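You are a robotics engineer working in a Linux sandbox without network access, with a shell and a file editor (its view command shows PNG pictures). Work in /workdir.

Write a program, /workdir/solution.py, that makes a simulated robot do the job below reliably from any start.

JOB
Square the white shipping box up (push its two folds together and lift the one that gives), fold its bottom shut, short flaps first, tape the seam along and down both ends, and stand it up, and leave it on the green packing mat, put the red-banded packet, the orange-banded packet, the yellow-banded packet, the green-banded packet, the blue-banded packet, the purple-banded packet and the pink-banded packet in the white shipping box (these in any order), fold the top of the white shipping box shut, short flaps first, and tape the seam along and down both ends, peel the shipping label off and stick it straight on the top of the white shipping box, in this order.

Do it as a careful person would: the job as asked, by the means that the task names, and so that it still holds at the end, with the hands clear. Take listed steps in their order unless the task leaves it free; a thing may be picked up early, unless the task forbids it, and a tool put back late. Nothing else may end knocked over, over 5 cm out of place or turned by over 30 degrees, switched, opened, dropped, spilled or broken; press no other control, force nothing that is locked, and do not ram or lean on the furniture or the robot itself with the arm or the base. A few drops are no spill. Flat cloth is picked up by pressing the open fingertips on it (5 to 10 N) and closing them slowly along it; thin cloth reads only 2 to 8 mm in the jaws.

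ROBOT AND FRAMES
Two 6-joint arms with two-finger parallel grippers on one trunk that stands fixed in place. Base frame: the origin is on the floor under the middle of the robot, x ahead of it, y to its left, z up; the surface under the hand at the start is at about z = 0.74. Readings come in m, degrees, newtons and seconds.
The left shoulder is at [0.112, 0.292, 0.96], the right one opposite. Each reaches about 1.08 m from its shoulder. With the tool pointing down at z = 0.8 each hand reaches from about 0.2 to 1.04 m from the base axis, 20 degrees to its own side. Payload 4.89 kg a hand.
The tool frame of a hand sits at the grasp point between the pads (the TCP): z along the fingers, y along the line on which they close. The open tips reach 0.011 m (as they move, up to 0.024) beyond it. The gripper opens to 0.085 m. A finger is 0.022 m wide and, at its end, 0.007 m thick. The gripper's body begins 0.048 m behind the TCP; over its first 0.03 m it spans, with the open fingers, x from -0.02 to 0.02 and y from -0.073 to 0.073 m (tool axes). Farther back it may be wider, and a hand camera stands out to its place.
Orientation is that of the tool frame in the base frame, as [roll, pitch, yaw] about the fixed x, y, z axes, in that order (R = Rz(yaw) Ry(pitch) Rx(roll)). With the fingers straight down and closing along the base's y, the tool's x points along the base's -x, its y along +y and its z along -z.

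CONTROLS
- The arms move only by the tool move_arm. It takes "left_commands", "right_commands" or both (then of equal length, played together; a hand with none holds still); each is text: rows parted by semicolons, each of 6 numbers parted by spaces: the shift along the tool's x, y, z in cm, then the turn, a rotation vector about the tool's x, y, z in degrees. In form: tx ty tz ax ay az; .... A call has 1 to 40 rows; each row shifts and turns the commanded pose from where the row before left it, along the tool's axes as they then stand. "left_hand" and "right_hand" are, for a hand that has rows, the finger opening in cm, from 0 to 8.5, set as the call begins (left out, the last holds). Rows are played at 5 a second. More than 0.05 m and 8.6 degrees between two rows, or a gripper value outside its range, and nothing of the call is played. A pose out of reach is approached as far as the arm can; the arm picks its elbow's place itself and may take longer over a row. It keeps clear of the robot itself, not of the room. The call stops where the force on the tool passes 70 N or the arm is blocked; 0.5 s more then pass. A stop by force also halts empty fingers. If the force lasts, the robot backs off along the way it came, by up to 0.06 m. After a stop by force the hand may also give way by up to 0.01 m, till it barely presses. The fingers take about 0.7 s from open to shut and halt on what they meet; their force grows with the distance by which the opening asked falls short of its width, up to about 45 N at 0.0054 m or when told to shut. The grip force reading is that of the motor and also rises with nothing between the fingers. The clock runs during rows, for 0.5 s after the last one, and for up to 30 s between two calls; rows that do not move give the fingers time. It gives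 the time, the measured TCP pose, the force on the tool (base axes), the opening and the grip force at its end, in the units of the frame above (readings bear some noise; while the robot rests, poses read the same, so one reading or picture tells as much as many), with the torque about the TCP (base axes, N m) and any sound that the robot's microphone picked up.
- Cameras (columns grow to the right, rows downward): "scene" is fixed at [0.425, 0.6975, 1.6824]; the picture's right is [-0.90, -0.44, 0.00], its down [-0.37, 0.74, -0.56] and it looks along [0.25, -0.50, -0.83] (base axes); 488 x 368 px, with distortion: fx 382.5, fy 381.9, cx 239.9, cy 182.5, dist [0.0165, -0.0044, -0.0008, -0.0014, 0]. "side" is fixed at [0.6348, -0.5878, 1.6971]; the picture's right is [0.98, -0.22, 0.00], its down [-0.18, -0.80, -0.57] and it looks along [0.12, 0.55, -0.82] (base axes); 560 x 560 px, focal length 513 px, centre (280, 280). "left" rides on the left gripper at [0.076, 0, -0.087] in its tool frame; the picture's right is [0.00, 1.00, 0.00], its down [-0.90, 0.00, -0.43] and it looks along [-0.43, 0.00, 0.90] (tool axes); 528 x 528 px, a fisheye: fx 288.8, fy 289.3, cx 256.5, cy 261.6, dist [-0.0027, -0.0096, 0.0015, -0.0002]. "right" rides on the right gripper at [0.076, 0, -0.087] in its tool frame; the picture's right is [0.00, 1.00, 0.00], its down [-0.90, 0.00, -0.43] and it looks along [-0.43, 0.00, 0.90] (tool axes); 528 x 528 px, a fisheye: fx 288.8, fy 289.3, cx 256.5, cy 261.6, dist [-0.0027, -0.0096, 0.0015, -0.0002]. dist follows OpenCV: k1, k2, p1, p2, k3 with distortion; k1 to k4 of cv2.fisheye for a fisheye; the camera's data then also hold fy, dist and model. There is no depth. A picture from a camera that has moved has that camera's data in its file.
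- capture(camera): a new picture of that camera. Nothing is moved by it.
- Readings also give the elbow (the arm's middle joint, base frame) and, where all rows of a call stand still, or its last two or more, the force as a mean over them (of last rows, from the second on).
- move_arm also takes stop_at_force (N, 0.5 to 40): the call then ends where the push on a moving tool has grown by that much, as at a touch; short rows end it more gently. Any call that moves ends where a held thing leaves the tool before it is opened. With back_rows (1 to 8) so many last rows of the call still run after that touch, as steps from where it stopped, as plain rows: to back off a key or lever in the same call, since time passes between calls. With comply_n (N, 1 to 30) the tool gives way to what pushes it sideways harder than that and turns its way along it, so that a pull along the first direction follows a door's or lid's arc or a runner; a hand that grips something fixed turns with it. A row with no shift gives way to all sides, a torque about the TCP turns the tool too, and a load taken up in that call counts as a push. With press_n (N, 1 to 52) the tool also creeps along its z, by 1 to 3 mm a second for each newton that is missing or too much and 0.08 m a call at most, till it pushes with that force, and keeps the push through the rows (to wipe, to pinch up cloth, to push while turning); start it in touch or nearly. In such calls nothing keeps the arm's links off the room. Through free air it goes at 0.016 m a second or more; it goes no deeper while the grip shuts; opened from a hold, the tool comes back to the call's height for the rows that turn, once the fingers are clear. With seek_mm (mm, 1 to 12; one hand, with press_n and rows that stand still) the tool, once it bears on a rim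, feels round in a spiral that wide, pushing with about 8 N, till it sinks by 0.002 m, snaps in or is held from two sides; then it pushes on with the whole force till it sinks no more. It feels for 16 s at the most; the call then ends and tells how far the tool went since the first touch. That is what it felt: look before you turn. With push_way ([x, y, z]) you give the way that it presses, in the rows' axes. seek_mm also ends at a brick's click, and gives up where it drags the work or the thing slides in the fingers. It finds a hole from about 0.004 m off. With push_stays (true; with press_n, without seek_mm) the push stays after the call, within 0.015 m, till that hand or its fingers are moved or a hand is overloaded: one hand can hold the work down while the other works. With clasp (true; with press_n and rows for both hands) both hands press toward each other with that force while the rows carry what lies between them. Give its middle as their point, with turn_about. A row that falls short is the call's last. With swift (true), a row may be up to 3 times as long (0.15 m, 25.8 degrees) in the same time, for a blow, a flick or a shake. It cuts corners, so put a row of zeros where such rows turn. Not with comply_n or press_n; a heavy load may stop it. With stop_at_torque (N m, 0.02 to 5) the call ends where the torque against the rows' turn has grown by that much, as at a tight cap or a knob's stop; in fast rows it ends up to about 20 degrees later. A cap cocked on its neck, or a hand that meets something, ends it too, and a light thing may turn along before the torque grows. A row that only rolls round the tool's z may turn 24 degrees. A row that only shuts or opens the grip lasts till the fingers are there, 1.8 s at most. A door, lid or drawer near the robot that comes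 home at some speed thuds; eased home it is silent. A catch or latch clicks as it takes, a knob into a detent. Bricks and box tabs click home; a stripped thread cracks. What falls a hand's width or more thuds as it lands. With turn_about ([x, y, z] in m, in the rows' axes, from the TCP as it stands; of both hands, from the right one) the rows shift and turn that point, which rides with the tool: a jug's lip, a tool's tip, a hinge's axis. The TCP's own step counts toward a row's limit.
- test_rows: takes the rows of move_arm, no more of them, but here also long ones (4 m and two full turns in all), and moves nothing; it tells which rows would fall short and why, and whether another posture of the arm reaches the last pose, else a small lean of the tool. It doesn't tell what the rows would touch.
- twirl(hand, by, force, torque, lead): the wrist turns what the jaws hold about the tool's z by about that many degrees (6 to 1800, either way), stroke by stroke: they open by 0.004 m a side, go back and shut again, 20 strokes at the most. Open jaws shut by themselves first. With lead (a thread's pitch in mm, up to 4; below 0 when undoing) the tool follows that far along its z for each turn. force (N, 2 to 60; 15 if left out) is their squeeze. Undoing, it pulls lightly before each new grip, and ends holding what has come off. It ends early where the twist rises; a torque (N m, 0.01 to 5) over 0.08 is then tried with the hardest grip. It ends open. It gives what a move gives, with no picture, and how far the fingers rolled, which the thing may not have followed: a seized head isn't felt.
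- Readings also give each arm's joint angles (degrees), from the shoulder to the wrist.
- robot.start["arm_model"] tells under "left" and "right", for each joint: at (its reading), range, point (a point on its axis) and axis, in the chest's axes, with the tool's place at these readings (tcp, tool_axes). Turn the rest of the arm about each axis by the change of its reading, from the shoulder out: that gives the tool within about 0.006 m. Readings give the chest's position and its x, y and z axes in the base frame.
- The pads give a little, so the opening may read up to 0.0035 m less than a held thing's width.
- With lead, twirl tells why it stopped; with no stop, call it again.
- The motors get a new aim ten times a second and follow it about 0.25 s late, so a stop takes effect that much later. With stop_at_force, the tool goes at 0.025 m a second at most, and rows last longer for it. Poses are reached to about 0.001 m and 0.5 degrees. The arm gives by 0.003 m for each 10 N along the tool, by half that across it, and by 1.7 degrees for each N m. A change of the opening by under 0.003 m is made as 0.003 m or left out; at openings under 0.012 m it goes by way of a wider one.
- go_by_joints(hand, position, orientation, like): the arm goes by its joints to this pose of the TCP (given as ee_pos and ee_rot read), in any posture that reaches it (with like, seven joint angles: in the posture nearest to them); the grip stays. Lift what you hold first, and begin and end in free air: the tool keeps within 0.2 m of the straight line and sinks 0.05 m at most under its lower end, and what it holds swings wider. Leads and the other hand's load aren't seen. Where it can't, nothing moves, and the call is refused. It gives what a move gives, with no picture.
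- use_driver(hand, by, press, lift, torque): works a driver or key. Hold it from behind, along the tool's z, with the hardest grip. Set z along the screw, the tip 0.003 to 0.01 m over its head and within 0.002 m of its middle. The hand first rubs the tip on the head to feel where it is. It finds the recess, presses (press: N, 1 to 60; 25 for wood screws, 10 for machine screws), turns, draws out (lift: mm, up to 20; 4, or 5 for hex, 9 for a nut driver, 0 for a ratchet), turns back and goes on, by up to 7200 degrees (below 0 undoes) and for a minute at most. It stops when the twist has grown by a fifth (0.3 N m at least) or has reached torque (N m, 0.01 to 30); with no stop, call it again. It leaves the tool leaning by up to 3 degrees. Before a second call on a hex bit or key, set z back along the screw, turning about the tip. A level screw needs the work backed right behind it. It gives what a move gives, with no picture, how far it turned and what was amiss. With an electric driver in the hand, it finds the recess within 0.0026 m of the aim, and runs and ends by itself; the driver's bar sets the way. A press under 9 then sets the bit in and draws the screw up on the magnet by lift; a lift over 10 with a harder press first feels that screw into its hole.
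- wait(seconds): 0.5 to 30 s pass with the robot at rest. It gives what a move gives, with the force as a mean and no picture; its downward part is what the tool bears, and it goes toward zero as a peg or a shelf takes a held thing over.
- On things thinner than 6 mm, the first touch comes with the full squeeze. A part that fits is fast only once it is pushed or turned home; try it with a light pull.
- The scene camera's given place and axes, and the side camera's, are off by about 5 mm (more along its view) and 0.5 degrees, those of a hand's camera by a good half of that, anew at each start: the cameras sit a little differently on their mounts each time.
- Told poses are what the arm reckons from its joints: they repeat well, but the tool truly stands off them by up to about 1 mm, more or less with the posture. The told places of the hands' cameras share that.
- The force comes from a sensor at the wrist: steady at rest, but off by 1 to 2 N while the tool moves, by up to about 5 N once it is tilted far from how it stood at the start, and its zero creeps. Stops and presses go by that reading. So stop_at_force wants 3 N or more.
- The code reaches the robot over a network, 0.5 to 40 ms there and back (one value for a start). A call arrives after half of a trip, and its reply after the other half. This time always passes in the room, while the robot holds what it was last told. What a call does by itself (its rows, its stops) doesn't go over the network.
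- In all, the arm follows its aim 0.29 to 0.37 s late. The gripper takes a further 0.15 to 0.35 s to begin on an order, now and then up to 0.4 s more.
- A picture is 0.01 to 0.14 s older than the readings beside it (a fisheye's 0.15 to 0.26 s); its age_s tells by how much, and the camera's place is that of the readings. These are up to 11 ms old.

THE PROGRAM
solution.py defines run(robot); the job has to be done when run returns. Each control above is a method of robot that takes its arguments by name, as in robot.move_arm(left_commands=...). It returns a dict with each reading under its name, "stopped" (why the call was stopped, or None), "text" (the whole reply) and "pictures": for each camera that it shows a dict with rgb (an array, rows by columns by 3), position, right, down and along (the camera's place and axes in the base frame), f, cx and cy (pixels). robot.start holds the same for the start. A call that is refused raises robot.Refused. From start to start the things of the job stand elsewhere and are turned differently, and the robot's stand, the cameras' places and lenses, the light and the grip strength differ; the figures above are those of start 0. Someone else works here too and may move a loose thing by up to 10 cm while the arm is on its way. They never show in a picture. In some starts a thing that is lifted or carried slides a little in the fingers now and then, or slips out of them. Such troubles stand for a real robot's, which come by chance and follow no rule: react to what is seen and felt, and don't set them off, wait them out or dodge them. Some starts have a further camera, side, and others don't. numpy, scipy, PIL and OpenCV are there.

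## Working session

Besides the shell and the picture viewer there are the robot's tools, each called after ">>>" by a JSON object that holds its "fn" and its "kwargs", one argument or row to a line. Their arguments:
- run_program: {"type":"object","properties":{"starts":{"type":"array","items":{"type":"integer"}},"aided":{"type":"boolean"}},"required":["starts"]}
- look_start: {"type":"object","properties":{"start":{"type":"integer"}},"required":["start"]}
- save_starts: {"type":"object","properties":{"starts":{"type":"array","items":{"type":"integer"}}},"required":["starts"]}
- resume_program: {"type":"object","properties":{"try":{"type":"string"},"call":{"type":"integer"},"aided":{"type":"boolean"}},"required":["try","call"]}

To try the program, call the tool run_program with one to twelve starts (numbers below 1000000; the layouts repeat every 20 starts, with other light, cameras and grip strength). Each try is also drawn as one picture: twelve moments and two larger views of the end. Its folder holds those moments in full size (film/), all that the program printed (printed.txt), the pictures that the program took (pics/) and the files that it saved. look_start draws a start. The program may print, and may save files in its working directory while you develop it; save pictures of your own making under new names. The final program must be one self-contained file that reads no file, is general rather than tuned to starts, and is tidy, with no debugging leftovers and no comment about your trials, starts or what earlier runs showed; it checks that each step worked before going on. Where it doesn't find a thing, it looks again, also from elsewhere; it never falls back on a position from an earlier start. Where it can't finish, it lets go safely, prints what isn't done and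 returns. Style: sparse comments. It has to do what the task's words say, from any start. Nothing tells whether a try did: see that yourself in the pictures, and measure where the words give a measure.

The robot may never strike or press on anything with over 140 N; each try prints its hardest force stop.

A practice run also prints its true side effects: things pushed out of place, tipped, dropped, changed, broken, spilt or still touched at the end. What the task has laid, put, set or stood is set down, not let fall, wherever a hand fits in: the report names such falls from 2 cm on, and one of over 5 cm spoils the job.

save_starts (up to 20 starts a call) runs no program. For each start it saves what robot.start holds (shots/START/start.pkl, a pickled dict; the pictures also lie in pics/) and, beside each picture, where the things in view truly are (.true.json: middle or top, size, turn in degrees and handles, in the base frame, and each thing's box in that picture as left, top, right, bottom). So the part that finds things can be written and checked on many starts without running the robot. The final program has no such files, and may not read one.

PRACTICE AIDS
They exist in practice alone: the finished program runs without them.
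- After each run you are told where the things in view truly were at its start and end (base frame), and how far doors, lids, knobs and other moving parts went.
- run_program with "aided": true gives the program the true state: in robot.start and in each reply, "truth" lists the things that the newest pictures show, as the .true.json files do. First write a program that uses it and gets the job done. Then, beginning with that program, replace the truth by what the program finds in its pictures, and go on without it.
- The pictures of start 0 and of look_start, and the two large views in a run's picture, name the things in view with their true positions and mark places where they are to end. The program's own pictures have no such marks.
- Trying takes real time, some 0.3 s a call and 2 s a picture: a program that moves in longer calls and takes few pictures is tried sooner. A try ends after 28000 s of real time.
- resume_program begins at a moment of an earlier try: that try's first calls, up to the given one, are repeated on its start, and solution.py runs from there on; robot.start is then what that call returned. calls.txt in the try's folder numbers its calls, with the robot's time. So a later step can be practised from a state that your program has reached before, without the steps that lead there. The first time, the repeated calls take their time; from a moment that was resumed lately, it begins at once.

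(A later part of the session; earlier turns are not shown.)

>>> {"fn": "run_program", "kwargs": {
  "starts": [500,502,503,504,506,507,508,510,513,515],
  "aided": true
}}

```text
start 500: the program ran to its end; ended at 1556 s after 653 calls; force stops 0; side effects: pc packet5 was dropped, not set down; purple-banded packet was let fall 24 cm into its place; picture: runs/075_start500/film.png
truly, at the start (base frame, m): white shipping box middle [0.74, 0.135, 0.742], turned -90.0 degrees; green packing mat top [0.748, 0.05, 0.74], turned 90.0 degrees; red-banded packet middle [0.609, 0.363, 0.75], turned -157.0 degrees; white shipping box inside top [0.695, 0.135, 0.828], turned -90.0 degrees; orange-banded packet middle [0.72, 0.345, 0.75], turned -92.0 degrees; yellow-banded packet middle [0.846, 0.328, 0.75], turned 8.0 degrees; green-banded packet middle [0.919, 0.456, 0.75], turned 60.0 degrees; blue-banded packet middle [0.605, 0.477, 0.75], turned -121.0 degrees; purple-banded packet middle [0.745, 0.571, 0.75], turned -177.0 degrees; pink-banded packet middle [0.802, 0.459, 0.75], turned -40.0 degrees; shipping label middle [0.798, -0.415, 0.815], turned -90.0 degrees; white shipping box back bottom flap middle [0.646, -0.035, 0.752], turned to 0.0 degrees (shut 90.0, open 0.0); white shipping box right bottom flap middle [0.65, -0.08, 0.745], turned to -0.0 degrees (shut 90.0, open 0.0); white shipping box back wall middle [0.74, -0.035, 0.752], turned to 178.0 degrees (shut 90.0, open 0.0); white shipping box front bottom flap middle [0.646, 0.135, 0.742], turned to 0.0 degrees (shut 90.0, open 0.0); white shipping box right wall middle [0.74, -0.08, 0.745], turned to 2.0 degrees (shut 90.0, open 0.0)
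truly, at the end (base frame, m): white shipping box middle [0.794, 0.052, 0.792], turned -90.0 degrees; green packing mat top [0.748, 0.05, 0.74], turned 90.0 degrees; red-banded packet middle [0.763, -0.001, 0.757], turned 90.0 degrees; white shipping box inside top [0.707, 0.052, 0.748], turned -90.0 degrees; green-banded packet middle [0.708, -0.002, 0.758], turned -90.0 degrees; blue-banded packet middle [0.761, 0.108, 0.757], turned -78.0 degrees; purple-banded packet middle [0.693, 0.104, 0.757], turned 79.0 degrees; shipping label middle [0.746, 0.05, 0.846], turned 0.0 degrees; white shipping box left top flap middle [0.708, 0.139, 0.839], turned to 89.9 degrees (shut 90.0, open 0.0)
truly, parts that move: white shipping box back bottom flap turns from 90 (shut) to 0 (open) degrees: 0 at the start, 0 to 90.3 on the way, 90 at the end; white shipping box right bottom flap turns from 90 (shut) to 0 (open) degrees: -0 at the start, -0 to 147.6 on the way, 89.7 at the end; white shipping box back wall turns from 90 (shut) to 0 (open) degrees: 178 at the start, 56.5 to 178 on the way, 91.4 at the end; white shipping box front bottom flap turns from 90 (shut) to 0 (open) degrees: 0 at the start, 0 to 90.3 on the way, 90 at the end; white shipping box right wall turns from 90 (shut) to 0 (open) degrees: 2 at the start, 2 to 134.9 on the way, 88.6 at the end; white shipping box left wall turns from 90 (shut) to 0 (open) degrees: 2 at the start, 2 to 134.9 on the way, 88.6 at the end; white shipping box left bottom flap turns from 90 (shut) to 0 (open) degrees: 0 at the start, 0 to 144.1 on the way, 89.7 at the end; white shipping box left top flap turns from 90 (shut) to 0 (open) degrees: 0 at the start, 0 to 144.4 on the way, 89.9 at the end
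119 box_is_at False true off [-0. -3. -1.] pic [16, 17]
Setback: the box has moved 56
131 OTHER SHAPE  pic [20, 21]
695 heard thud call 278
885 heard thud call 370
1016 short by 0.0211
1020 short by 0.0211
1024 short by 0.0211
1090 short by 0.0168
1094 short by 0.0178
1099 short by 0.0181
1448 label share 0.9256
1549 label on True (array([39., -2., 53.]), np.float64(0.0), 0, [0.845, 0.847])
square@0[bw=178] fold@73[bbf=50 fbf=50] tape@108[sag0] stand@202[] put@226[pur(48,491,2) DROP@-64; pur(-16,55,79) lean8 high10 the fingers missed a packet; pur(-17,56,78) lean8 high10 the fingers missed a packet; pur(-15,55,72) LEFT IN; pin(95,385,-43) DROP@45; pin(103,312,70) tilt160 w46 ok] fold@473[btf=50 ftf=50] tape@507[sag0] stick@597[]
grip 28 t 1556 calls 653 box[5 3 1] gun[3 3 0] hold[3 1 2] packet[5 7 5] label[2 2 0]

start 502: the program ran to its end; ended at 1284 s after 527 calls; force stops 0; side effects: pc packet5 was dropped, not set down; purple-banded packet was let fall 16 cm into its place; picture: runs/075_start502/film.png
truly, at the start (base frame, m): white shipping box middle [0.697, 0.025, 0.742], turned -94.0 degrees; green packing mat top [0.748, -0.05, 0.74], turned 90.0 degrees; red-banded packet middle [0.628, 0.249, 0.75], turned -51.0 degrees; white shipping box inside top [0.652, 0.028, 0.828], turned -94.0 degrees; orange-banded packet middle [0.737, 0.248, 0.75], turned -90.0 degrees; yellow-banded packet middle [0.806, 0.252, 0.75], turned -92.0 degrees; green-banded packet middle [0.939, 0.307, 0.75], turned -179.0 degrees; blue-banded packet middle [0.67, 0.423, 0.75], turned 40.0 degrees; purple-banded packet middle [0.764, 0.402, 0.75], turned -91.0 degrees; pink-banded packet middle [0.936, 0.447, 0.75], turned 68.0 degrees; shipping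 label middle [0.813, -0.52, 0.815], turned -120.0 degrees; white shipping box back bottom flap middle [0.592, -0.139, 0.752], turned to 0.0 degrees (shut 90.0, open 0.0); white shipping box right bottom flap middle [0.593, -0.184, 0.745], turned to -0.0 degrees (shut 90.0, open 0.0); white shipping box front bottom flap middle [0.603, 0.031, 0.742], turned to 0.0 degrees (shut 90.0, open 0.0); white shipping box back wall middle [0.686, -0.145, 0.752], turned to 178.0 degrees (shut 90.0, open 0.0); white shipping box left bottom flap middle [0.61, 0.076, 0.749], turned to 0.0 degrees (shut 90.0, open 0.0)
truly, at the end (base frame, m): white shipping box middle [0.795, -0.05, 0.792], turned -90.0 degrees; green packing mat top [0.748, -0.05, 0.74], turned 90.0 degrees; red-banded packet middle [0.766, 0.001, 0.757], turned 91.0 degrees; white shipping box inside top [0.708, -0.05, 0.748], turned -90.0 degrees; orange-banded packet middle [0.648, 0.003, 0.757], turned -93.0 degrees; yellow-banded packet middle [0.652, -0.109, 0.766], turned -93.0 degrees; green-banded packet middle [0.705, -0.079, 0.769], turned -90.0 degrees; blue-banded packet middle [0.757, -0.103, 0.757], turned -93.0 degrees; purple-banded packet middle [0.689, -0.064, 0.753], turned -172.0 degrees; pink-banded packet middle [0.708, 0.006, 0.757], turned 90.0 degrees; shipping label middle [0.741, -0.053, 0.845], turned 0.0 degrees; white shipping box right top flap middle [0.707, -0.139, 0.839], turned to 89.9 degrees (shut 90.0, open 0.0); white shipping box right wall middle [0.707, -0.182, 0.792], turned to 89.5 degrees (shut 90.0, open 0.0)
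truly, parts that move: white shipping box back bottom flap turns from 90 (shut) to 0 (open) degrees: 0 at the start, 0 to 90.3 on the way, 90 at the end; white shipping box right bottom flap turns from 90 (shut) to 0 (open) degrees: -0 at the start, -0 to 148.7 on the way, 89.7 at the end; white shipping box front bottom flap turns from 90 (shut) to 0 (open) degrees: 0 at the start, 0 to 90.3 on the way, 90 at the end; white shipping box back wall turns from 90 (shut) to 0 (open) degrees: 178 at the start, 55 to 178 on the way, 90.5 at the end; white shipping box left bottom flap turns from 90 (shut) to 0 (open) degrees: 0 at the start, 0 to 143.3 on the way, 89.7 at the end; white shipping box back top flap turns from 90 (shut) to 0 (open) degrees: 0 at the start, 0 to 90.3 on the way, 90.1 at the end; white shipping box left wall turns from 90 (shut) to 0 (open) degrees: 2 at the start, 2 to 93.5 on the way, 89.5 at the end; white shipping box right wall turns from 90 (shut) to 0 (open) degrees: 2 at the start, 2 to 134.9 on the way, 89.5 at the end
620 heard thud call 248
713 short by 0.0133
804 short by 0.0167
809 short by 0.0136
814 short by 0.0088
1174 label share 0.9839
1276 label on True (array([33., -3., 52.]), np.float64(0.0), 0, [0.845, 0.846])
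square@0[bw=178] fold@43[bbf=50 fbf=50] tape@78[sag0; sag6] stand@173[] put@197[pur(76,428,-90) DROP@1; pur(-23,-20,13) LEFT IN] fold@338[rtf=84; btf=50 ftf=50] tape@373[sag-0; sag5] stick@469[]
grip 23 t 1284 calls 527 box[3 3 1] gun[1 4 1] hold[1 1 2] packet[2 3 6] label[2 1 0]

start 503: the program ran to its end; ended at 1405 s after 563 calls; force stops 0; side effects: none; picture: runs/075_start503/film.png
truly, at the start (base frame, m): white shipping box middle [0.693, 0.085, 0.742], turned -88.0 degrees; green packing mat top [0.698, 0.0, 0.74], turned 90.0 degrees; red-banded packet middle [0.615, 0.313, 0.75], turned 3.0 degrees; white shipping box inside top [0.648, 0.083, 0.828], turned -88.0 degrees; orange-banded packet middle [0.768, 0.288, 0.75], turned -59.0 degrees; yellow-banded packet middle [0.709, 0.507, 0.75], turned 179.0 degrees; green-banded packet middle [0.94, 0.316, 0.75], turned 66.0 degrees; blue-banded packet middle [0.587, 0.409, 0.75], turned 74.0 degrees; purple-banded packet middle [0.726, 0.41, 0.75], turned -83.0 degrees; pink-banded packet middle [0.907, 0.486, 0.75], turned -132.0 degrees; shipping label middle [0.855, -0.45, 0.815], turned -89.0 degrees; white shipping box back bottom flap middle [0.606, -0.089, 0.752], turned to 0.0 degrees (shut 90.0, open 0.0); white shipping box back wall middle [0.699, -0.085, 0.752], turned to 178.0 degrees (shut 90.0, open 0.0); white shipping box front bottom flap middle [0.599, 0.081, 0.742], turned to 0.0 degrees (shut 90.0, open 0.0); white shipping box back top flap middle [0.793, -0.082, 0.752], turned to 0.0 degrees (shut 90.0, open 0.0); white shipping box left bottom flap middle [0.601, 0.126, 0.749], turned to 0.0 degrees (shut 90.0, open 0.0)
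truly, at the end (base frame, m): white shipping box middle [0.744, 0.002, 0.792], turned -91.0 degrees; green packing mat top [0.698, 0.0, 0.74], turned 90.0 degrees; red-banded packet middle [0.708, -0.052, 0.757], turned -90.0 degrees; white shipping box inside top [0.657, 0.003, 0.748], turned -91.0 degrees; orange-banded packet middle [0.601, -0.048, 0.757], turned -90.0 degrees; yellow-banded packet middle [0.61, 0.058, 0.757], turned 88.0 degrees; green-banded packet middle [0.657, -0.047, 0.757], turned -91.0 degrees; blue-banded packet middle [0.714, 0.053, 0.757], turned 99.0 degrees; purple-banded packet middle [0.641, -0.001, 0.77], turned -91.0 degrees; pink-banded packet middle [0.657, 0.053, 0.757], turned -89.0 degrees; shipping label middle [0.691, 0.0, 0.846], turned 0.0 degrees; blue tape gun middle [0.705, -0.3, 0.769], turned 6.0 degrees
truly, parts that move: white shipping box back bottom flap turns from 90 (shut) to 0 (open) degrees: 0 at the start, 0 to 90.3 on the way, 90.1 at the end; white shipping box back wall turns from 90 (shut) to 0 (open) degrees: 178 at the start, 45 to 178 on the way, 90.8 at the end; white shipping box front bottom flap turns from 90 (shut) to 0 (open) degrees: 0 at the start, 0 to 90.3 on the way, 90 at the end; white shipping box back top flap turns from 90 (shut) to 0 (open) degrees: 0 at the start, -1.5 to 90.3 on the way, 90 at the end; white shipping box left bottom flap turns from 90 (shut) to 0 (open) degrees: 0 at the start, 0 to 147.8 on the way, 89.7 at the end; white shipping box left wall turns from 90 (shut) to 0 (open) degrees: 2 at the start, 2 to 124.6 on the way, 89.2 at the end; white shipping box left top flap turns from 90 (shut) to 0 (open) degrees: 0 at the start, -0.9 to 143.9 on the way, 89.9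 at the end; white shipping box right wall turns from 90 (shut) to 0 (open) degrees: 2 at the start, 2 to 135 on the way, 89.2 at the end
723 heard thud call 285
1290 label share 0.9825
1397 label on True (array([34., -2., 53.]), np.float64(1.0), 0, [0.845, 0.847])
square@0[bw=178] fold@53[bbf=50 fbf=51] tape@88[sag0] stand@177[] put@201[yel(69,476,-2) DROP@-17; yel(-43,4,-70) lean8 ok; pur(80,380,-85) DROP@12; pur(11,409,-87) tilt160 w46 ok] fold@376[btf=51 ftf=51] tape@410[sag0; noreach] stick@505[]
grip 24 t 1405 calls 563 box[2 3 2] gun[2 2 0] hold[3 1 2] packet[3 3 4] label[0 0 0]

start 504: the program ran to its end; ended at 1753 s after 722 calls; force stops 0; side effects: pc packet6 was dropped, not set down; pink-banded packet was let fall 23 cm into its place; picture: runs/075_start504/film.png
truly, at the start (base frame, m): white shipping box middle [0.79, 0.085, 0.742], turned -90.0 degrees; green packing mat top [0.798, 0.0, 0.74], turned 90.0 degrees; red-banded packet middle [0.911, 0.305, 0.75], turned -98.0 degrees; white shipping box inside top [0.745, 0.085, 0.828], turned -90.0 degrees; orange-banded packet middle [0.77, 0.295, 0.75], turned -92.0 degrees; yellow-banded packet middle [0.848, 0.295, 0.75], turned -89.0 degrees; green-banded packet middle [1.006, 0.329, 0.75], turned 78.0 degrees; blue-banded packet middle [0.724, 0.39, 0.75], turned 8.0 degrees; purple-banded packet middle [0.809, 0.423, 0.75], turned -91.0 degrees; pink-banded packet middle [0.727, 0.483, 0.75], turned -86.0 degrees; shipping label middle [0.848, -0.465, 0.815], turned -90.0 degrees; white shipping box back bottom flap middle [0.696, -0.085, 0.752], turned to 0.0 degrees (shut 90.0, open 0.0); white shipping box right bottom flap middle [0.7, -0.13, 0.745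], turned to -0.0 degrees (shut 90.0, open 0.0); white shipping box back wall middle [0.79, -0.085, 0.752], turned to 178.0 degrees (shut 90.0, open 0.0); white shipping box front bottom flap middle [0.696, 0.085, 0.742], turned to 0.0 degrees (shut 90.0, open 0.0); white shipping box right wall middle [0.79, -0.13, 0.745], turned to 2.0 degrees (shut 90.0, open 0.0)
truly, at the end (base frame, m): white shipping box middle [0.846, 0.001, 0.792], turned -90.0 degrees; green packing mat top [0.798, 0.0, 0.74], turned 90.0 degrees; red-banded packet middle [0.751, 0.04, 0.757], turned -92.0 degrees; white shipping box inside top [0.759, 0.0, 0.748], turned -90.0 degrees; orange-banded packet middle [0.814, -0.057, 0.757], turned 86.0 degrees; yellow-banded packet middle [0.699, -0.059, 0.757], turned -91.0 degrees; green-banded packet middle [0.775, -0.009, 0.772], turned 89.0 degrees; purple-banded packet middle [0.695, 0.043, 0.757], turned -90.0 degrees; shipping label middle [0.794, -0.002, 0.845], turned 0.0 degrees
truly, parts that move: white shipping box back bottom flap turns from 90 (shut) to 0 (open) degrees: 0 at the start, 0 to 90.3 on the way, 90 at the end; white shipping box right bottom flap turns from 90 (shut) to 0 (open) degrees: -0 at the start, -0 to 145.9 on the way, 89.7 at the end; white shipping box back wall turns from 90 (shut) to 0 (open) degrees: 178 at the start, 54.9 to 178 on the way, 91.3 at the end; white shipping box front bottom flap turns from 90 (shut) to 0 (open) degrees: 0 at the start, 0 to 90.3 on the way, 90 at the end; white shipping box right wall turns from 90 (shut) to 0 (open) degrees: 2 at the start, 2 to 135 on the way, 88.7 at the end; white shipping box left bottom flap turns from 90 (shut) to 0 (open) degrees: 0 at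 the start, 0 to 145.4 on the way, 89.7 at the end; white shipping box left wall turns from 90 (shut) to 0 (open) degrees: 2 at the start, 2 to 94 on the way, 88.7 at the end; white shipping box left top flap turns from 90 (shut) to 0 (open) degrees: 0 at the start, 0 to 141.9 on the way, 89.9 at the end
516 heard thud call 209
594 heard thud call 247
833 short by 0.019
837 short by 0.0193
842 short by 0.0187
911 short by 0.0176
915 short by 0.0183
920 short by 0.0187
988 short by 0.0152
993 short by 0.0161
998 short by 0.0162
1066 short by 0.0179
1071 short by 0.0182
1076 short by 0.0189
1161 short by 0.0157
1166 short by 0.0161
1171 short by 0.0166
1194 short by 0.0169
1253 short by 0.0161
1258 short by 0.0163
1263 short by 0.0161
1635 label share 0.9162
1745 label on True (array([35., -2., 52.]), np.float64(0.0), 0, [0.845, 0.845])
square@0[bw=178] fold@52[bbf=51 fbf=50] tape@87[sag0] stand@175[] put@199[blu(-21,364,8) DROP@207; pin(-22,463,-83) DROP@-54; pin(27,68,-77) lean15 the load slipped out of the fingers; pin(32,70,-76) lean15 the load slipped out of the fingers; pin(35,72,-76) LEFT IN; gre(243,315,87) drag; blu(-40,394,-44) tilt160 w46 ok; gre(108,338,79) ok] fold@529[btf=50 ftf=50] tape@563[sag0] stick@662[]
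grip 31 t 1753 calls 722 box[3 5 1] gun[2 4 1] hold[3 2 2] packet[7 2 4] label[1 2 0]

start 506: the program ran to its end; ended at 1418 s after 574 calls; force stops 0; side effects: pc packet2 was dropped, not set down; picture: runs/075_start506/film.png
truly, at the start (base frame, m): white shipping box middle [0.784, -0.014, 0.742], turned -73.0 degrees; green packing mat top [0.798, -0.05, 0.74], turned 90.0 degrees; red-banded packet middle [0.654, 0.363, 0.75], turned 94.0 degrees; white shipping box inside top [0.742, -0.027, 0.828], turned -73.0 degrees; orange-banded packet middle [0.691, 0.241, 0.75], turned 177.0 degrees; yellow-banded packet middle [0.849, 0.279, 0.75], turned -82.0 degrees; green-banded packet middle [0.937, 0.265, 0.75], turned 126.0 degrees; blue-banded packet middle [0.723, 0.417, 0.75], turned -90.0 degrees; purple-banded packet middle [0.831, 0.464, 0.75], turned -1.0 degrees; pink-banded packet middle [0.967, 0.389, 0.75], turned 95.0 degrees; shipping label middle [0.864, -0.536, 0.815], turned -119.0 degrees; white shipping box front bottom flap middle [0.695, -0.041, 0.742], turned to 0.0 degrees (shut 90.0, open 0.0); white shipping box left bottom flap middle [0.685, 0.003, 0.749], turned to 0.0 degrees (shut 90.0, open 0.0); white shipping box back bottom flap middle [0.743, -0.204, 0.752], turned to 0.0 degrees (shut 90.0, open 0.0); white shipping box right bottom flap middle [0.76, -0.246, 0.745], turned to -0.0 degrees (shut 90.0, open 0.0); white shipping box left wall middle [0.772, 0.029, 0.749], turned to 2.0 degrees (shut 90.0, open 0.0)
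truly, at the end (base frame, m): white shipping box middle [0.781, 0.05, 0.792], turned -45.0 degrees; green packing mat top [0.798, -0.05, 0.74], turned 90.0 degrees; red-banded packet middle [0.716, 0.063, 0.757], turned 147.0 degrees; white shipping box inside top [0.719, -0.011, 0.748], turned -45.0 degrees; orange-banded packet middle [0.812, -0.014, 0.757], turned 135.0 degrees; yellow-banded packet middle [0.669, 0.011, 0.757], turned 135.0 degrees; green-banded packet middle [0.753, -0.05, 0.758], turned 134.0 degrees; blue-banded packet middle [0.636, -0.017, 0.757], turned 135.0 degrees; purple-banded packet middle [0.71, -0.091, 0.757], turned -46.0 degrees; pink-banded packet middle [0.726, 0.002, 0.768], turned -36.0 degrees; shipping label middle [0.864, -0.536, 0.815], turned -119.0 degrees
truly, parts that move: white shipping box front bottom flap turns from 90 (shut) to 0 (open) degrees: 0 at the start, 0 to 90.4 on the way, 90 at the end; white shipping box left bottom flap turns from 90 (shut) to 0 (open) degrees: 0 at the start, 0 to 151.2 on the way, 89.7 at the end; white shipping box back bottom flap turns from 90 (shut) to 0 (open) degrees: 0 at the start, 0 to 90.4 on the way, 90 at the end; white shipping box right bottom flap turns from 90 (shut) to 0 (open) degrees: -0 at the start, -0 to 141.1 on the way, 89.7 at the end; white shipping box left wall turns from 90 (shut) to 0 (open) degrees: 2 at the start, 2 to 93.3 on the way, 89.5 at the end; white shipping box back wall turns from 90 (shut) to 0 (open) degrees: 178 at the start, 45.1 to 178 on the way, 90.5 at the end; white shipping box left top flap turns from 90 (shut) to 0 (open) degrees: 0 at the start, 0 to 142.9 on the way, 87.6 at the end; white shipping box right wall turns from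 90 (shut) to 0 (open) degrees: 2 at the start, 2 to 134.9 on the way, 89.5 at the end
605 heard thud call 238
772 heard thud call 298
985 short by 0.0215
989 short by 0.0213
993 short by 0.0214
994 heard thud call 401
1076 short by 0.0206
1080 short by 0.021
1084 short by 0.021
1174 short by 0.0236
1178 short by 0.0237
1182 short by 0.0239
1337 heard thud call 538
Setback: the load slipped out of the fingers 538
1362 no gun [146]
Setback: the tape gun has moved 547
1377 no gun [149]
Setback: the tape gun has moved 555
1392 no gun [152]
Setback: the tape gun has moved 563
1406 no gun [155]
Setback: the tape gun has moved 571
Given up: the tape gun could not be put back. Not done: tape its top, stick the label on.
square@0[bw=178] fold@51[bbf=50 fbf=51] tape@86[sag0; sag4] stand@176[] put@200[blu(-14,446,-88) DROP@-84; blu(25,28,-70) lean8 tilt149 w34 high10 ok; yel(99,311,-85) DROP@-85; yel(-23,51,90) lean8 high11 the fingers missed a packet; yel(-22,50,-87) lean8 the fingers missed a packet; yel(-21,51,88) LEFT IN; gre(190,291,-49) the load slipped out of the fingers; gre(-0,-31,67) ok; pin(212,422,-85) drag; pin(88,380,-76) ok] fold@492[btf=50 ftf=50] tape@526[sag-0]
grip 44 t 1418 calls 574 box[3 3 2] gun[4 3 2] hold[3 1 2] packet[2 4 4]

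start 507: the program ran to its end; ended at 1379 s after 530 calls; force stops 0; side effects: none; picture: runs/075_start507/film.png
truly, at the start (base frame, m): white shipping box middle [0.84, 0.135, 0.742], turned -90.0 degrees; green packing mat top [0.848, 0.05, 0.74], turned 90.0 degrees; red-banded packet middle [0.726, 0.326, 0.75], turned 92.0 degrees; white shipping box inside top [0.795, 0.135, 0.828], turned -90.0 degrees; orange-banded packet middle [1.066, 0.378, 0.75], turned -76.0 degrees; yellow-banded packet middle [0.88, 0.377, 0.75], turned 124.0 degrees; green-banded packet middle [0.976, 0.345, 0.75], turned -93.0 degrees; blue-banded packet middle [0.729, 0.519, 0.75], turned 65.0 degrees; purple-banded packet middle [0.794, 0.337, 0.75], turned 83.0 degrees; pink-banded packet middle [0.867, 0.498, 0.75], turned -163.0 degrees; shipping label middle [0.898, -0.415, 0.815], turned -90.0 degrees; white shipping box right bottom flap middle [0.75, -0.08, 0.745], turned to -0.0 degrees (shut 90.0, open 0.0); white shipping box back bottom flap middle [0.746, -0.035, 0.752], turned to 0.0 degrees (shut 90.0, open 0.0); white shipping box left bottom flap middle [0.75, 0.18, 0.749], turned to 0.0 degrees (shut 90.0, open 0.0); white shipping box back wall middle [0.84, -0.035, 0.752], turned to 178.0 degrees (shut 90.0, open 0.0); white shipping box front bottom flap middle [0.746, 0.135, 0.742], turned to 0.0 degrees (shut 90.0, open 0.0)
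truly, at the end (base frame, m): white shipping box middle [0.896, 0.051, 0.792], turned -90.0 degrees; green packing mat top [0.848, 0.05, 0.74], turned 90.0 degrees; red-banded packet middle [0.858, 0.104, 0.757], turned -91.0 degrees; white shipping box inside top [0.809, 0.051, 0.748], turned -90.0 degrees; orange-banded packet middle [0.812, 0.004, 0.757], turned 90.0 degrees; yellow-banded packet middle [0.802, 0.101, 0.757], turned -91.0 degrees; green-banded packet middle [0.81, 0.054, 0.778], turned -88.0 degrees; blue-banded packet middle [0.862, 0.0, 0.757], turned -90.0 degrees; purple-banded packet middle [0.746, 0.102, 0.757], turned -90.0 degrees; pink-banded packet middle [0.758, 0.002, 0.757], turned 90.0 degrees; shipping label middle [0.842, 0.048, 0.846], turned -1.0 degrees
truly, parts that move: white shipping box right bottom flap turns from 90 (shut) to 0 (open) degrees: -0 at the start, -0 to 146.7 on the way, 89.7 at the end; white shipping box back bottom flap turns from 90 (shut) to 0 (open) degrees: 0 at the start, 0 to 90.3 on the way, 90.1 at the end; white shipping box left bottom flap turns from 90 (shut) to 0 (open) degrees: 0 at the start, 0 to 145.8 on the way, 89.7 at the end; white shipping box back wall turns from 90 (shut) to 0 (open) degrees: 178 at the start, 45 to 178 on the way, 90.8 at the end; white shipping box front bottom flap turns from 90 (shut) to 0 (open) degrees: 0 at the start, 0 to 90.3 on the way, 90 at the end; white shipping box left wall turns from 90 (shut) to 0 (open) degrees: 2 at the start, 2 to 125.7 on the way, 89.2 at the end; white shipping box left top flap turns from 90 (shut) to 0 (open) degrees: 0 at the start, 0 to 144 on the way, 89.9 at the end; white shipping box right wall turns from 90 (shut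) to 0 (open) degrees: 2 at the start, 2 to 135 on the way, 89.2 at the end
83 OFF box [0.5 8.7 0.2] pic [10, 11]
817 heard thud call 306
1264 label share 0.9621
1372 label on True (array([33., -3., 53.]), np.float64(-1.0), 0, [0.845, 0.847])
square@0[bw=178] fold@63[bbf=50 fbf=50] tape@98[sag-0] stand@187[] put@211[gre(180,269,90) drag; ora(273,306,-85) drag; gre(61,309,72) DROP@149; ora(142,314,76) ok; gre(132,209,-15) ok] fold@347[rtf=85; btf=50 ftf=50] tape@381[sag-0] stick@472[]
grip 23 t 1379 calls 530 box[6 9 1] gun[3 4 1] hold[3 1 4] packet[1 4 4] label[2 2 0]

start 508: the program ran to its end; ended at 1242 s after 493 calls; force stops 0; side effects: none; picture: runs/075_start508/film.png
truly, at the start (base frame, m): white shipping box middle [0.675, -0.026, 0.742], turned -88.0 degrees; green packing mat top [0.698, -0.1, 0.74], turned 90.0 degrees; red-banded packet middle [0.592, 0.195, 0.75], turned -87.0 degrees; white shipping box inside top [0.63, -0.027, 0.828], turned -88.0 degrees; orange-banded packet middle [0.712, 0.182, 0.75], turned 105.0 degrees; yellow-banded packet middle [0.827, 0.169, 0.75], turned 32.0 degrees; green-banded packet middle [0.904, 0.288, 0.75], turned 121.0 degrees; blue-banded packet middle [0.601, 0.379, 0.75], turned -35.0 degrees; purple-banded packet middle [0.784, 0.335, 0.75], turned 53.0 degrees; pink-banded packet middle [0.523, 0.208, 0.75], turned -91.0 degrees; shipping label middle [0.629, -0.594, 0.815], turned -89.0 degrees; white shipping box back bottom flap middle [0.587, -0.199, 0.752], turned to 0.0 degrees (shut 90.0, open 0.0); white shipping box front bottom flap middle [0.581, -0.029, 0.742], turned to 0.0 degrees (shut 90.0, open 0.0); white shipping box right bottom flap middle [0.593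, -0.244, 0.745], turned to -0.0 degrees (shut 90.0, open 0.0); white shipping box back wall middle [0.681, -0.196, 0.752], turned to 178.0 degrees (shut 90.0, open 0.0); white shipping box left bottom flap middle [0.584, 0.016, 0.749], turned to 0.0 degrees (shut 90.0, open 0.0)
truly, at the end (base frame, m): white shipping box middle [0.687, 0.006, 0.792], turned -44.0 degrees; green packing mat top [0.698, -0.1, 0.74], turned 90.0 degrees; red-banded packet middle [0.699, -0.053, 0.757], turned -45.0 degrees; white shipping box inside top [0.627, -0.056, 0.748], turned -44.0 degrees; orange-banded packet middle [0.624, -0.127, 0.757], turned 135.0 degrees; yellow-banded packet middle [0.591, -0.021, 0.757], turned 135.0 degrees; green-banded packet middle [0.661, -0.089, 0.757], turned 135.0 degrees; blue-banded packet middle [0.551, -0.06, 0.757], turned -44.0 degrees; purple-banded packet middle [0.639, -0.046, 0.772], turned -44.0 degrees; pink-banded packet middle [0.631, 0.019, 0.757], turned 137.0 degrees; shipping label middle [0.629, -0.594, 0.815], turned -88.0 degrees; label feeder middle [0.652, -0.593, 0.777], turned -88.0 degrees; white shipping box back top flap middle [0.597, -0.088, 0.843], turned to 90.2 degrees (shut 90.0, open 0.0); white shipping box back wall middle [0.567, -0.119, 0.792], turned to 90.5 degrees (shut 90.0, open 0.0); white shipping box right top flap middle [0.69, -0.119, 0.839], turned to 89.9 degrees (shut 90.0, open 0.0)
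truly, parts that move: white shipping box back bottom flap turns from 90 (shut) to 0 (open) degrees: 0 at the start, 0 to 90.3 on the way, 90.1 at the end; white shipping box front bottom flap turns from 90 (shut) to 0 (open) degrees: 0 at the start, 0 to 90.3 on the way, 90.1 at the end; white shipping box right bottom flap turns from 90 (shut) to 0 (open) degrees: -0 at the start, -0 to 150 on the way, 89.7 at the end; white shipping box back wall turns from 90 (shut) to 0 (open) degrees: 178 at the start, 45 to 178 on the way, 90.5 at the end; white shipping box left bottom flap turns from 90 (shut) to 0 (open) degrees: 0 at the start, 0 to 142.4 on the way, 89.7 at the end; white shipping box back top flap turns from 90 (shut) to 0 (open) degrees: 0 at the start, 0 to 90.3 on the way, 90.2 at the end; white shipping box right wall turns from 90 (shut) to 0 (open) degrees: 2 at the start, 2 to 135 on the way, 89.5 at the end; white shipping box left wall turns from 90 (shut) to 0 (open) degrees: 2 at the start, 2 to 93.9 on the way, 89.5 at the end
93 box_is_at False true off [ 2. -6. -0.] pic [12, 13]
Setback: the box has moved 44
106 OTHER SHAPE  pic [16, 17]
238 OFF gun [-0.2  7.9 -1. ] pic [32]
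259 OFF hold [ 5.9  0.4 -3.6] pic [34]
624 heard thud call 249
776 heard thud call 306
1032 OFF gun [-0.3  6.9 -0.8] pic [102]
1169 heard thud call 458
Setback: the load slipped out of the fingers 458
Setback: the tape gun is nowhere to be seen 469
Setback: the tape gun is nowhere to be seen 480
Setback: the tape gun is nowhere to be seen 491
Given up: the tape gun could not be put back. Not done: tape its top, stick the label on.
square@0[bw=178] fold@61[bbf=50 fbf=50] tape@96[sag0; sag3] stand@185[] put@209[blu(-32,451,-37) DROP@-86; blu(-42,-1,61) lean8 ok; pur(140,405,51) DROP@46; pur(42,375,62) ok] fold@361[rtf=85; btf=51 ftf=50] tape@395[sag0; sag17]
grip 37 t 1242 calls 493 box[2 6 1] gun[5 8 1] hold[6 1 4] packet[3 3 6]

start 510: the program ran to its end; ended at 1397 s after 580 calls; force stops 0; side effects: pc packet0 was dropped, not set down; red-banded packet was let fall 24 cm into its place; picture: runs/075_start510/film.png
truly, at the start (base frame, m): white shipping box middle [0.619, 0.08, 0.742], turned -70.0 degrees; green packing mat top [0.698, 0.0, 0.74], turned 90.0 degrees; red-banded packet middle [0.638, 0.314, 0.75], turned 2.0 degrees; white shipping box inside top [0.577, 0.065, 0.828], turned -70.0 degrees; orange-banded packet middle [0.939, 0.328, 0.75], turned 51.0 degrees; yellow-banded packet middle [0.753, 0.286, 0.75], turned -86.0 degrees; green-banded packet middle [0.844, 0.259, 0.75], turned -79.0 degrees; blue-banded packet middle [0.589, 0.41, 0.75], turned -60.0 degrees; purple-banded packet middle [0.709, 0.407, 0.75], turned -71.0 degrees; pink-banded packet middle [0.833, 0.377, 0.75], turned -90.0 degrees; shipping label middle [0.728, -0.491, 0.815], turned -82.0 degrees; white shipping box back wall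 middle [0.677, -0.079, 0.752], turned to 178.0 degrees (shut 90.0, open 0.0); white shipping box back bottom flap middle [0.589, -0.111, 0.752], turned to 0.0 degrees (shut 90.0, open 0.0); white shipping box back top flap middle [0.765, -0.047, 0.752], turned to 0.0 degrees (shut 90.0, open 0.0); white shipping box front bottom flap middle [0.531, 0.048, 0.742], turned to 0.0 degrees (shut 90.0, open 0.0); white shipping box left wall middle [0.603, 0.123, 0.749], turned to 2.0 degrees (shut 90.0, open 0.0)
truly, at the end (base frame, m): white shipping box middle [0.74, 0.002, 0.792], turned -91.0 degrees; green packing mat top [0.698, 0.0, 0.74], turned 90.0 degrees; red-banded packet middle [0.628, 0.333, 0.749], turned -110.0 degrees; white shipping box inside top [0.653, 0.003, 0.748], turned -91.0 degrees; orange-banded packet middle [0.653, 0.059, 0.759], turned 84.0 degrees; green-banded packet middle [0.591, -0.041, 0.757], turned -92.0 degrees; blue-banded packet middle [0.708, 0.057, 0.757], turned 93.0 degrees; purple-banded packet middle [0.665, -0.002, 0.763], turned -100.0 degrees; pink-banded packet middle [0.595, 0.059, 0.757], turned -93.0 degrees; shipping label middle [0.689, 0.003, 0.846], turned 0.0 degrees; label feeder middle [0.751, -0.488, 0.777], turned -82.0 degrees
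truly, parts that move: white shipping box back wall turns from 90 (shut) to 0 (open) degrees: 178 at the start, 45 to 178 on the way, 91 at the end; white shipping box back bottom flap turns from 90 (shut) to 0 (open) degrees: 0 at the start, 0 to 90.3 on the way, 90.1 at the end; white shipping box back top flap turns from 90 (shut) to 0 (open) degrees: 0 at the start, -1.5 to 90.3 on the way, 90.1 at the end; white shipping box front bottom flap turns from 90 (shut) to 0 (open) degrees: 0 at the start, 0 to 90.3 on the way, 90 at the end; white shipping box left wall turns from 90 (shut) to 0 (open) degrees: 2 at the start, 2 to 93.7 on the way, 89 at the end; white shipping box left top flap turns from 90 (shut) to 0 (open) degrees: 0 at the start, 0 to 144.2 on the way, 89.9 at the end; white shipping box front top flap turns from 90 (shut) to 0 (open) degrees: 0 at the start, 0 to 90.3 on the way, 90.2 at the end; white shipping box left bottom flap turns from 90 (shut) to 0 (open) degrees: 0 at the start, 0 to 144.4 on the way, 89.7 at the end
88 OFF box [ 1.   8.4 -0.2] pic [10, 11]
237 OFF hold [ 5.7  0.9 -3. ] pic [30]
549 heard thud call 227
622 heard thud call 265
676 packets missing {'purple'}
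856 OFF packet [-146.3   53.3   76.2] red pic [94]
1280 label share 0.927
1390 label on True (array([36.,  1., 53.]), np.float64(1.0), 0, [0.845, 0.847])
square@0[bw=178] fold@54[bbf=50 fbf=51] tape@89[sag-0] stand@176[] put@200[red(-11,283,0) DROP@84; pur(52,377,-72) DROP@195; red(65,423,-34) tilt160 w46 ok; pur(-10,-54,86) tilt160 w46 ok] fold@399[btf=51 ftf=50] tape@434[sag0; noreach] stick@520[]
grip 34 t 1397 calls 580 box[4 8 1] gun[4 5 0] hold[6 1 3] packet[146  53  76] label[0 3 1]

start 513: the program ran to its end; ended at 1423 s after 586 calls; force stops 0; side effects: none; picture: runs/075_start513/film.png
truly, at the start (base frame, m): white shipping box middle [0.74, 0.035, 0.742], turned -90.0 degrees; green packing mat top [0.748, -0.05, 0.74], turned 90.0 degrees; red-banded packet middle [0.608, 0.237, 0.75], turned 21.0 degrees; white shipping box inside top [0.695, 0.035, 0.828], turned -90.0 degrees; orange-banded packet middle [0.733, 0.272, 0.75], turned 20.0 degrees; yellow-banded packet middle [0.94, 0.33, 0.75], turned 99.0 degrees; green-banded packet middle [0.93, 0.225, 0.75], turned 9.0 degrees; blue-banded packet middle [0.733, 0.388, 0.75], turned 126.0 degrees; purple-banded packet middle [0.587, 0.386, 0.75], turned 101.0 degrees; pink-banded packet middle [0.865, 0.381, 0.75], turned -75.0 degrees; shipping label middle [0.798, -0.515, 0.815], turned -90.0 degrees; white shipping box back bottom flap middle [0.646, -0.135, 0.752], turned to 0.0 degrees (shut 90.0, open 0.0); white shipping box right bottom flap middle [0.65, -0.18, 0.745], turned to -0.0 degrees (shut 90.0, open 0.0); white shipping box back wall middle [0.74, -0.135, 0.752], turned to 178.0 degrees (shut 90.0, open 0.0); white shipping box right wall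 middle [0.74, -0.18, 0.745], turned to 2.0 degrees (shut 90.0, open 0.0); white shipping box front bottom flap middle [0.646, 0.035, 0.742], turned to 0.0 degrees (shut 90.0, open 0.0)
truly, at the end (base frame, m): white shipping box middle [0.792, -0.048, 0.792], turned -90.0 degrees; green packing mat top [0.748, -0.05, 0.74], turned 90.0 degrees; red-banded packet middle [0.754, -0.104, 0.757], turned -90.0 degrees; white shipping box inside top [0.705, -0.048, 0.748], turned -90.0 degrees; orange-banded packet middle [0.715, -0.05, 0.774], turned 99.0 degrees; yellow-banded packet middle [0.702, 0.008, 0.758], turned -89.0 degrees; green-banded packet middle [0.652, -0.103, 0.757], turned -90.0 degrees; blue-banded packet middle [0.707, -0.099, 0.756], turned -90.0 degrees; purple-banded packet middle [0.759, 0.008, 0.757], turned 91.0 degrees; pink-banded packet middle [0.653, 0.009, 0.757], turned 91.0 degrees; shipping label middle [0.739, -0.046, 0.846], turned 1.0 degrees; white shipping box right top flap middle [0.704, -0.137, 0.839], turned to 89.9 degrees (shut 90.0, open 0.0); white shipping box right wall middle [0.704, -0.18, 0.792], turned to 89.4 degrees (shut 90.0, open 0.0)
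truly, parts that move: white shipping box back bottom flap turns from 90 (shut) to 0 (open) degrees: 0 at the start, 0 to 90.3 on the way, 90.1 at the end; white shipping box right bottom flap turns from 90 (shut) to 0 (open) degrees: -0 at the start, -0 to 146.2 on the way, 89.7 at the end; white shipping box back wall turns from 90 (shut) to 0 (open) degrees: 178 at the start, 45 to 178 on the way, 90.6 at the end; white shipping box right wall turns from 90 (shut) to 0 (open) degrees: 2 at the start, 2 to 135 on the way, 89.4 at the end; white shipping box front bottom flap turns from 90 (shut) to 0 (open) degrees: 0 at the start, 0 to 90.3 on the way, 90 at the end; white shipping box left wall turns from 90 (shut) to 0 (open) degrees: 2 at the start, 2 to 122.2 on the way, 89.4 at the end; white shipping box left bottom flap turns from 90 (shut) to 0 (open) degrees: 0 at the start, 0 to 145.6 on the way, 89.7 at the end; white shipping box left top flap turns from 90 (shut) to 0 (open) degrees: 0 at the start, 0 to 144.2 on the way, 89.9 at the end
603 heard thud call 240
677 heard thud call 278
732 packets missing {'orange'}
1315 label share 0.971
1415 label on True (array([34.,  2., 53.]), np.float64(1.0), 0, [0.845, 0.847])
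square@0[bw=178] fold@52[bbf=50 fbf=51] tape@87[sag0] stand@175[] put@199[blu(47,412,-55) DROP@28; ora(45,305,13) DROP@100; blu(-16,397,-10) tilt160 w46 ok; ora(-16,397,-10) tilt160 w46 ok] fold@412[rtf=85; btf=50 ftf=50] tape@446[sag0] stick@531[]
grip 29 t 1423 calls 586 box[5 2 2] gun[1 2 1] hold[3 1 4] packet[6 6 4] label[0 1 0]

start 515: the program ran to its end; ended at 1530 s after 618 calls; force stops 0; side effects: pc packet2 was dropped, not set down; yellow-banded packet was let fall 23 cm into its place; picture: runs/075_start515/film.png
truly, at the start (base frame, m): white shipping box middle [0.681, 0.081, 0.742], turned -92.0 degrees; green packing mat top [0.748, 0.0, 0.74], turned 90.0 degrees; red-banded packet middle [0.621, 0.285, 0.75], turned 26.0 degrees; white shipping box inside top [0.636, 0.083, 0.828], turned -92.0 degrees; orange-banded packet middle [0.989, 0.447, 0.75], turned -18.0 degrees; yellow-banded packet middle [0.739, 0.281, 0.75], turned -35.0 degrees; green-banded packet middle [0.87, 0.275, 0.75], turned -90.0 degrees; blue-banded packet middle [0.778, 0.395, 0.75], turned -109.0 degrees; purple-banded packet middle [0.671, 0.422, 0.75], turned 37.0 degrees; pink-banded packet middle [0.974, 0.333, 0.75], turned -131.0 degrees; shipping label middle [0.78, -0.482, 0.815], turned -69.0 degrees; white shipping box back bottom flap middle [0.581, -0.086, 0.752], turned to 0.0 degrees (shut 90.0, open 0.0); white shipping box right bottom flap middle [0.583, -0.131, 0.745], turned to -0.0 degrees (shut 90.0, open 0.0); white shipping box back wall middle [0.675, -0.089, 0.752], turned to 178.0 degrees (shut 90.0, open 0.0); white shipping box right wall middle [0.673, -0.134, 0.745], turned to 2.0 degrees (shut 90.0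, open 0.0); white shipping box front bottom flap middle [0.587, 0.084, 0.742], turned to 0.0 degrees (shut 90.0, open 0.0)
truly, at the end (base frame, m): white shipping box middle [0.796, -0.003, 0.792], turned -91.0 degrees; green packing mat top [0.748, 0.0, 0.74], turned 90.0 degrees; red-banded packet middle [0.764, 0.049, 0.757], turned 90.0 degrees; white shipping box inside top [0.709, -0.002, 0.748], turned -91.0 degrees; yellow-banded packet middle [0.647, 0.01, 0.756], turned 90.0 degrees; green-banded packet middle [0.718, 0.053, 0.757], turned -89.0 degrees; blue-banded packet middle [0.689, -0.052, 0.757], turned 47.0 degrees; purple-banded packet middle [0.76, -0.052, 0.757], turned -94.0 degrees; pink-banded packet middle [0.754, -0.003, 0.778], turned -89.0 degrees; shipping label middle [0.74, -0.005, 0.846], turned 0.0 degrees
truly, parts that move: white shipping box back bottom flap turns from 90 (shut) to 0 (open) degrees: 0 at the start, 0 to 90.3 on the way, 90 at the end; white shipping box right bottom flap turns from 90 (shut) to 0 (open) degrees: -0 at the start, -0 to 145 on the way, 89.7 at the end; white shipping box back wall turns from 90 (shut) to 0 (open) degrees: 178 at the start, 45 to 178 on the way, 90.6 at the end; white shipping box right wall turns from 90 (shut) to 0 (open) degrees: 2 at the start, 2 to 135 on the way, 89.4 at the end; white shipping box front bottom flap turns from 90 (shut) to 0 (open) degrees: 0 at the start, 0 to 90.3 on the way, 90 at the end; white shipping box left wall turns from 90 (shut) to 0 (open) degrees: 2 at the start, 2 to 124 on the way, 89.4 at the end; white shipping box back top flap turns from 90 (shut) to 0 (open) degrees: 0 at the start, -0.7 to 90.3 on the way, 90.1 at the end; white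 shipping box left top flap turns from 90 (shut) to 0 (open) degrees: 0 at the start, 0 to 138.4 on the way, 89.9 at the end
575 heard thud call 231
659 short by 0.0149
664 short by 0.0145
669 short by 0.0133
739 short by 0.0138
744 short by 0.0139
749 short by 0.0129
846 heard thud call 332
903 short by 0.0121
908 short by 0.0117
913 short by 0.011
936 short by 0.02
940 short by 0.0202
944 short by 0.02
1013 short by 0.0278
1016 short by 0.0242
1020 short by 0.023
1044 short by 0.0176
1048 short by 0.0169
1053 short by 0.0167
1417 label share 0.9358
1522 label on True (array([31., -2., 53.]), np.float64(1.0), 0, [0.845, 0.847])
square@0[bw=178] fold@42[bbf=49 fbf=50] tape@77[sag-0; sag11] stand@166[] put@191[yel(45,255,-36) DROP@-86; yel(-58,9,75) LEFT IN; pin(267,312,63) drag; ora(283,427,-25) drag; pin(142,331,78) DROP@32; ora(160,427,-42) ok; pin(160,203,-88) ok] fold@427[ltf=84; btf=51 ftf=49] tape@461[sag-0] stick@559[]
grip 24 t 1530 calls 618 box[6 6 1] gun[3 3 1] hold[3 0 5] packet[2 4 5] label[2 4 1]
```

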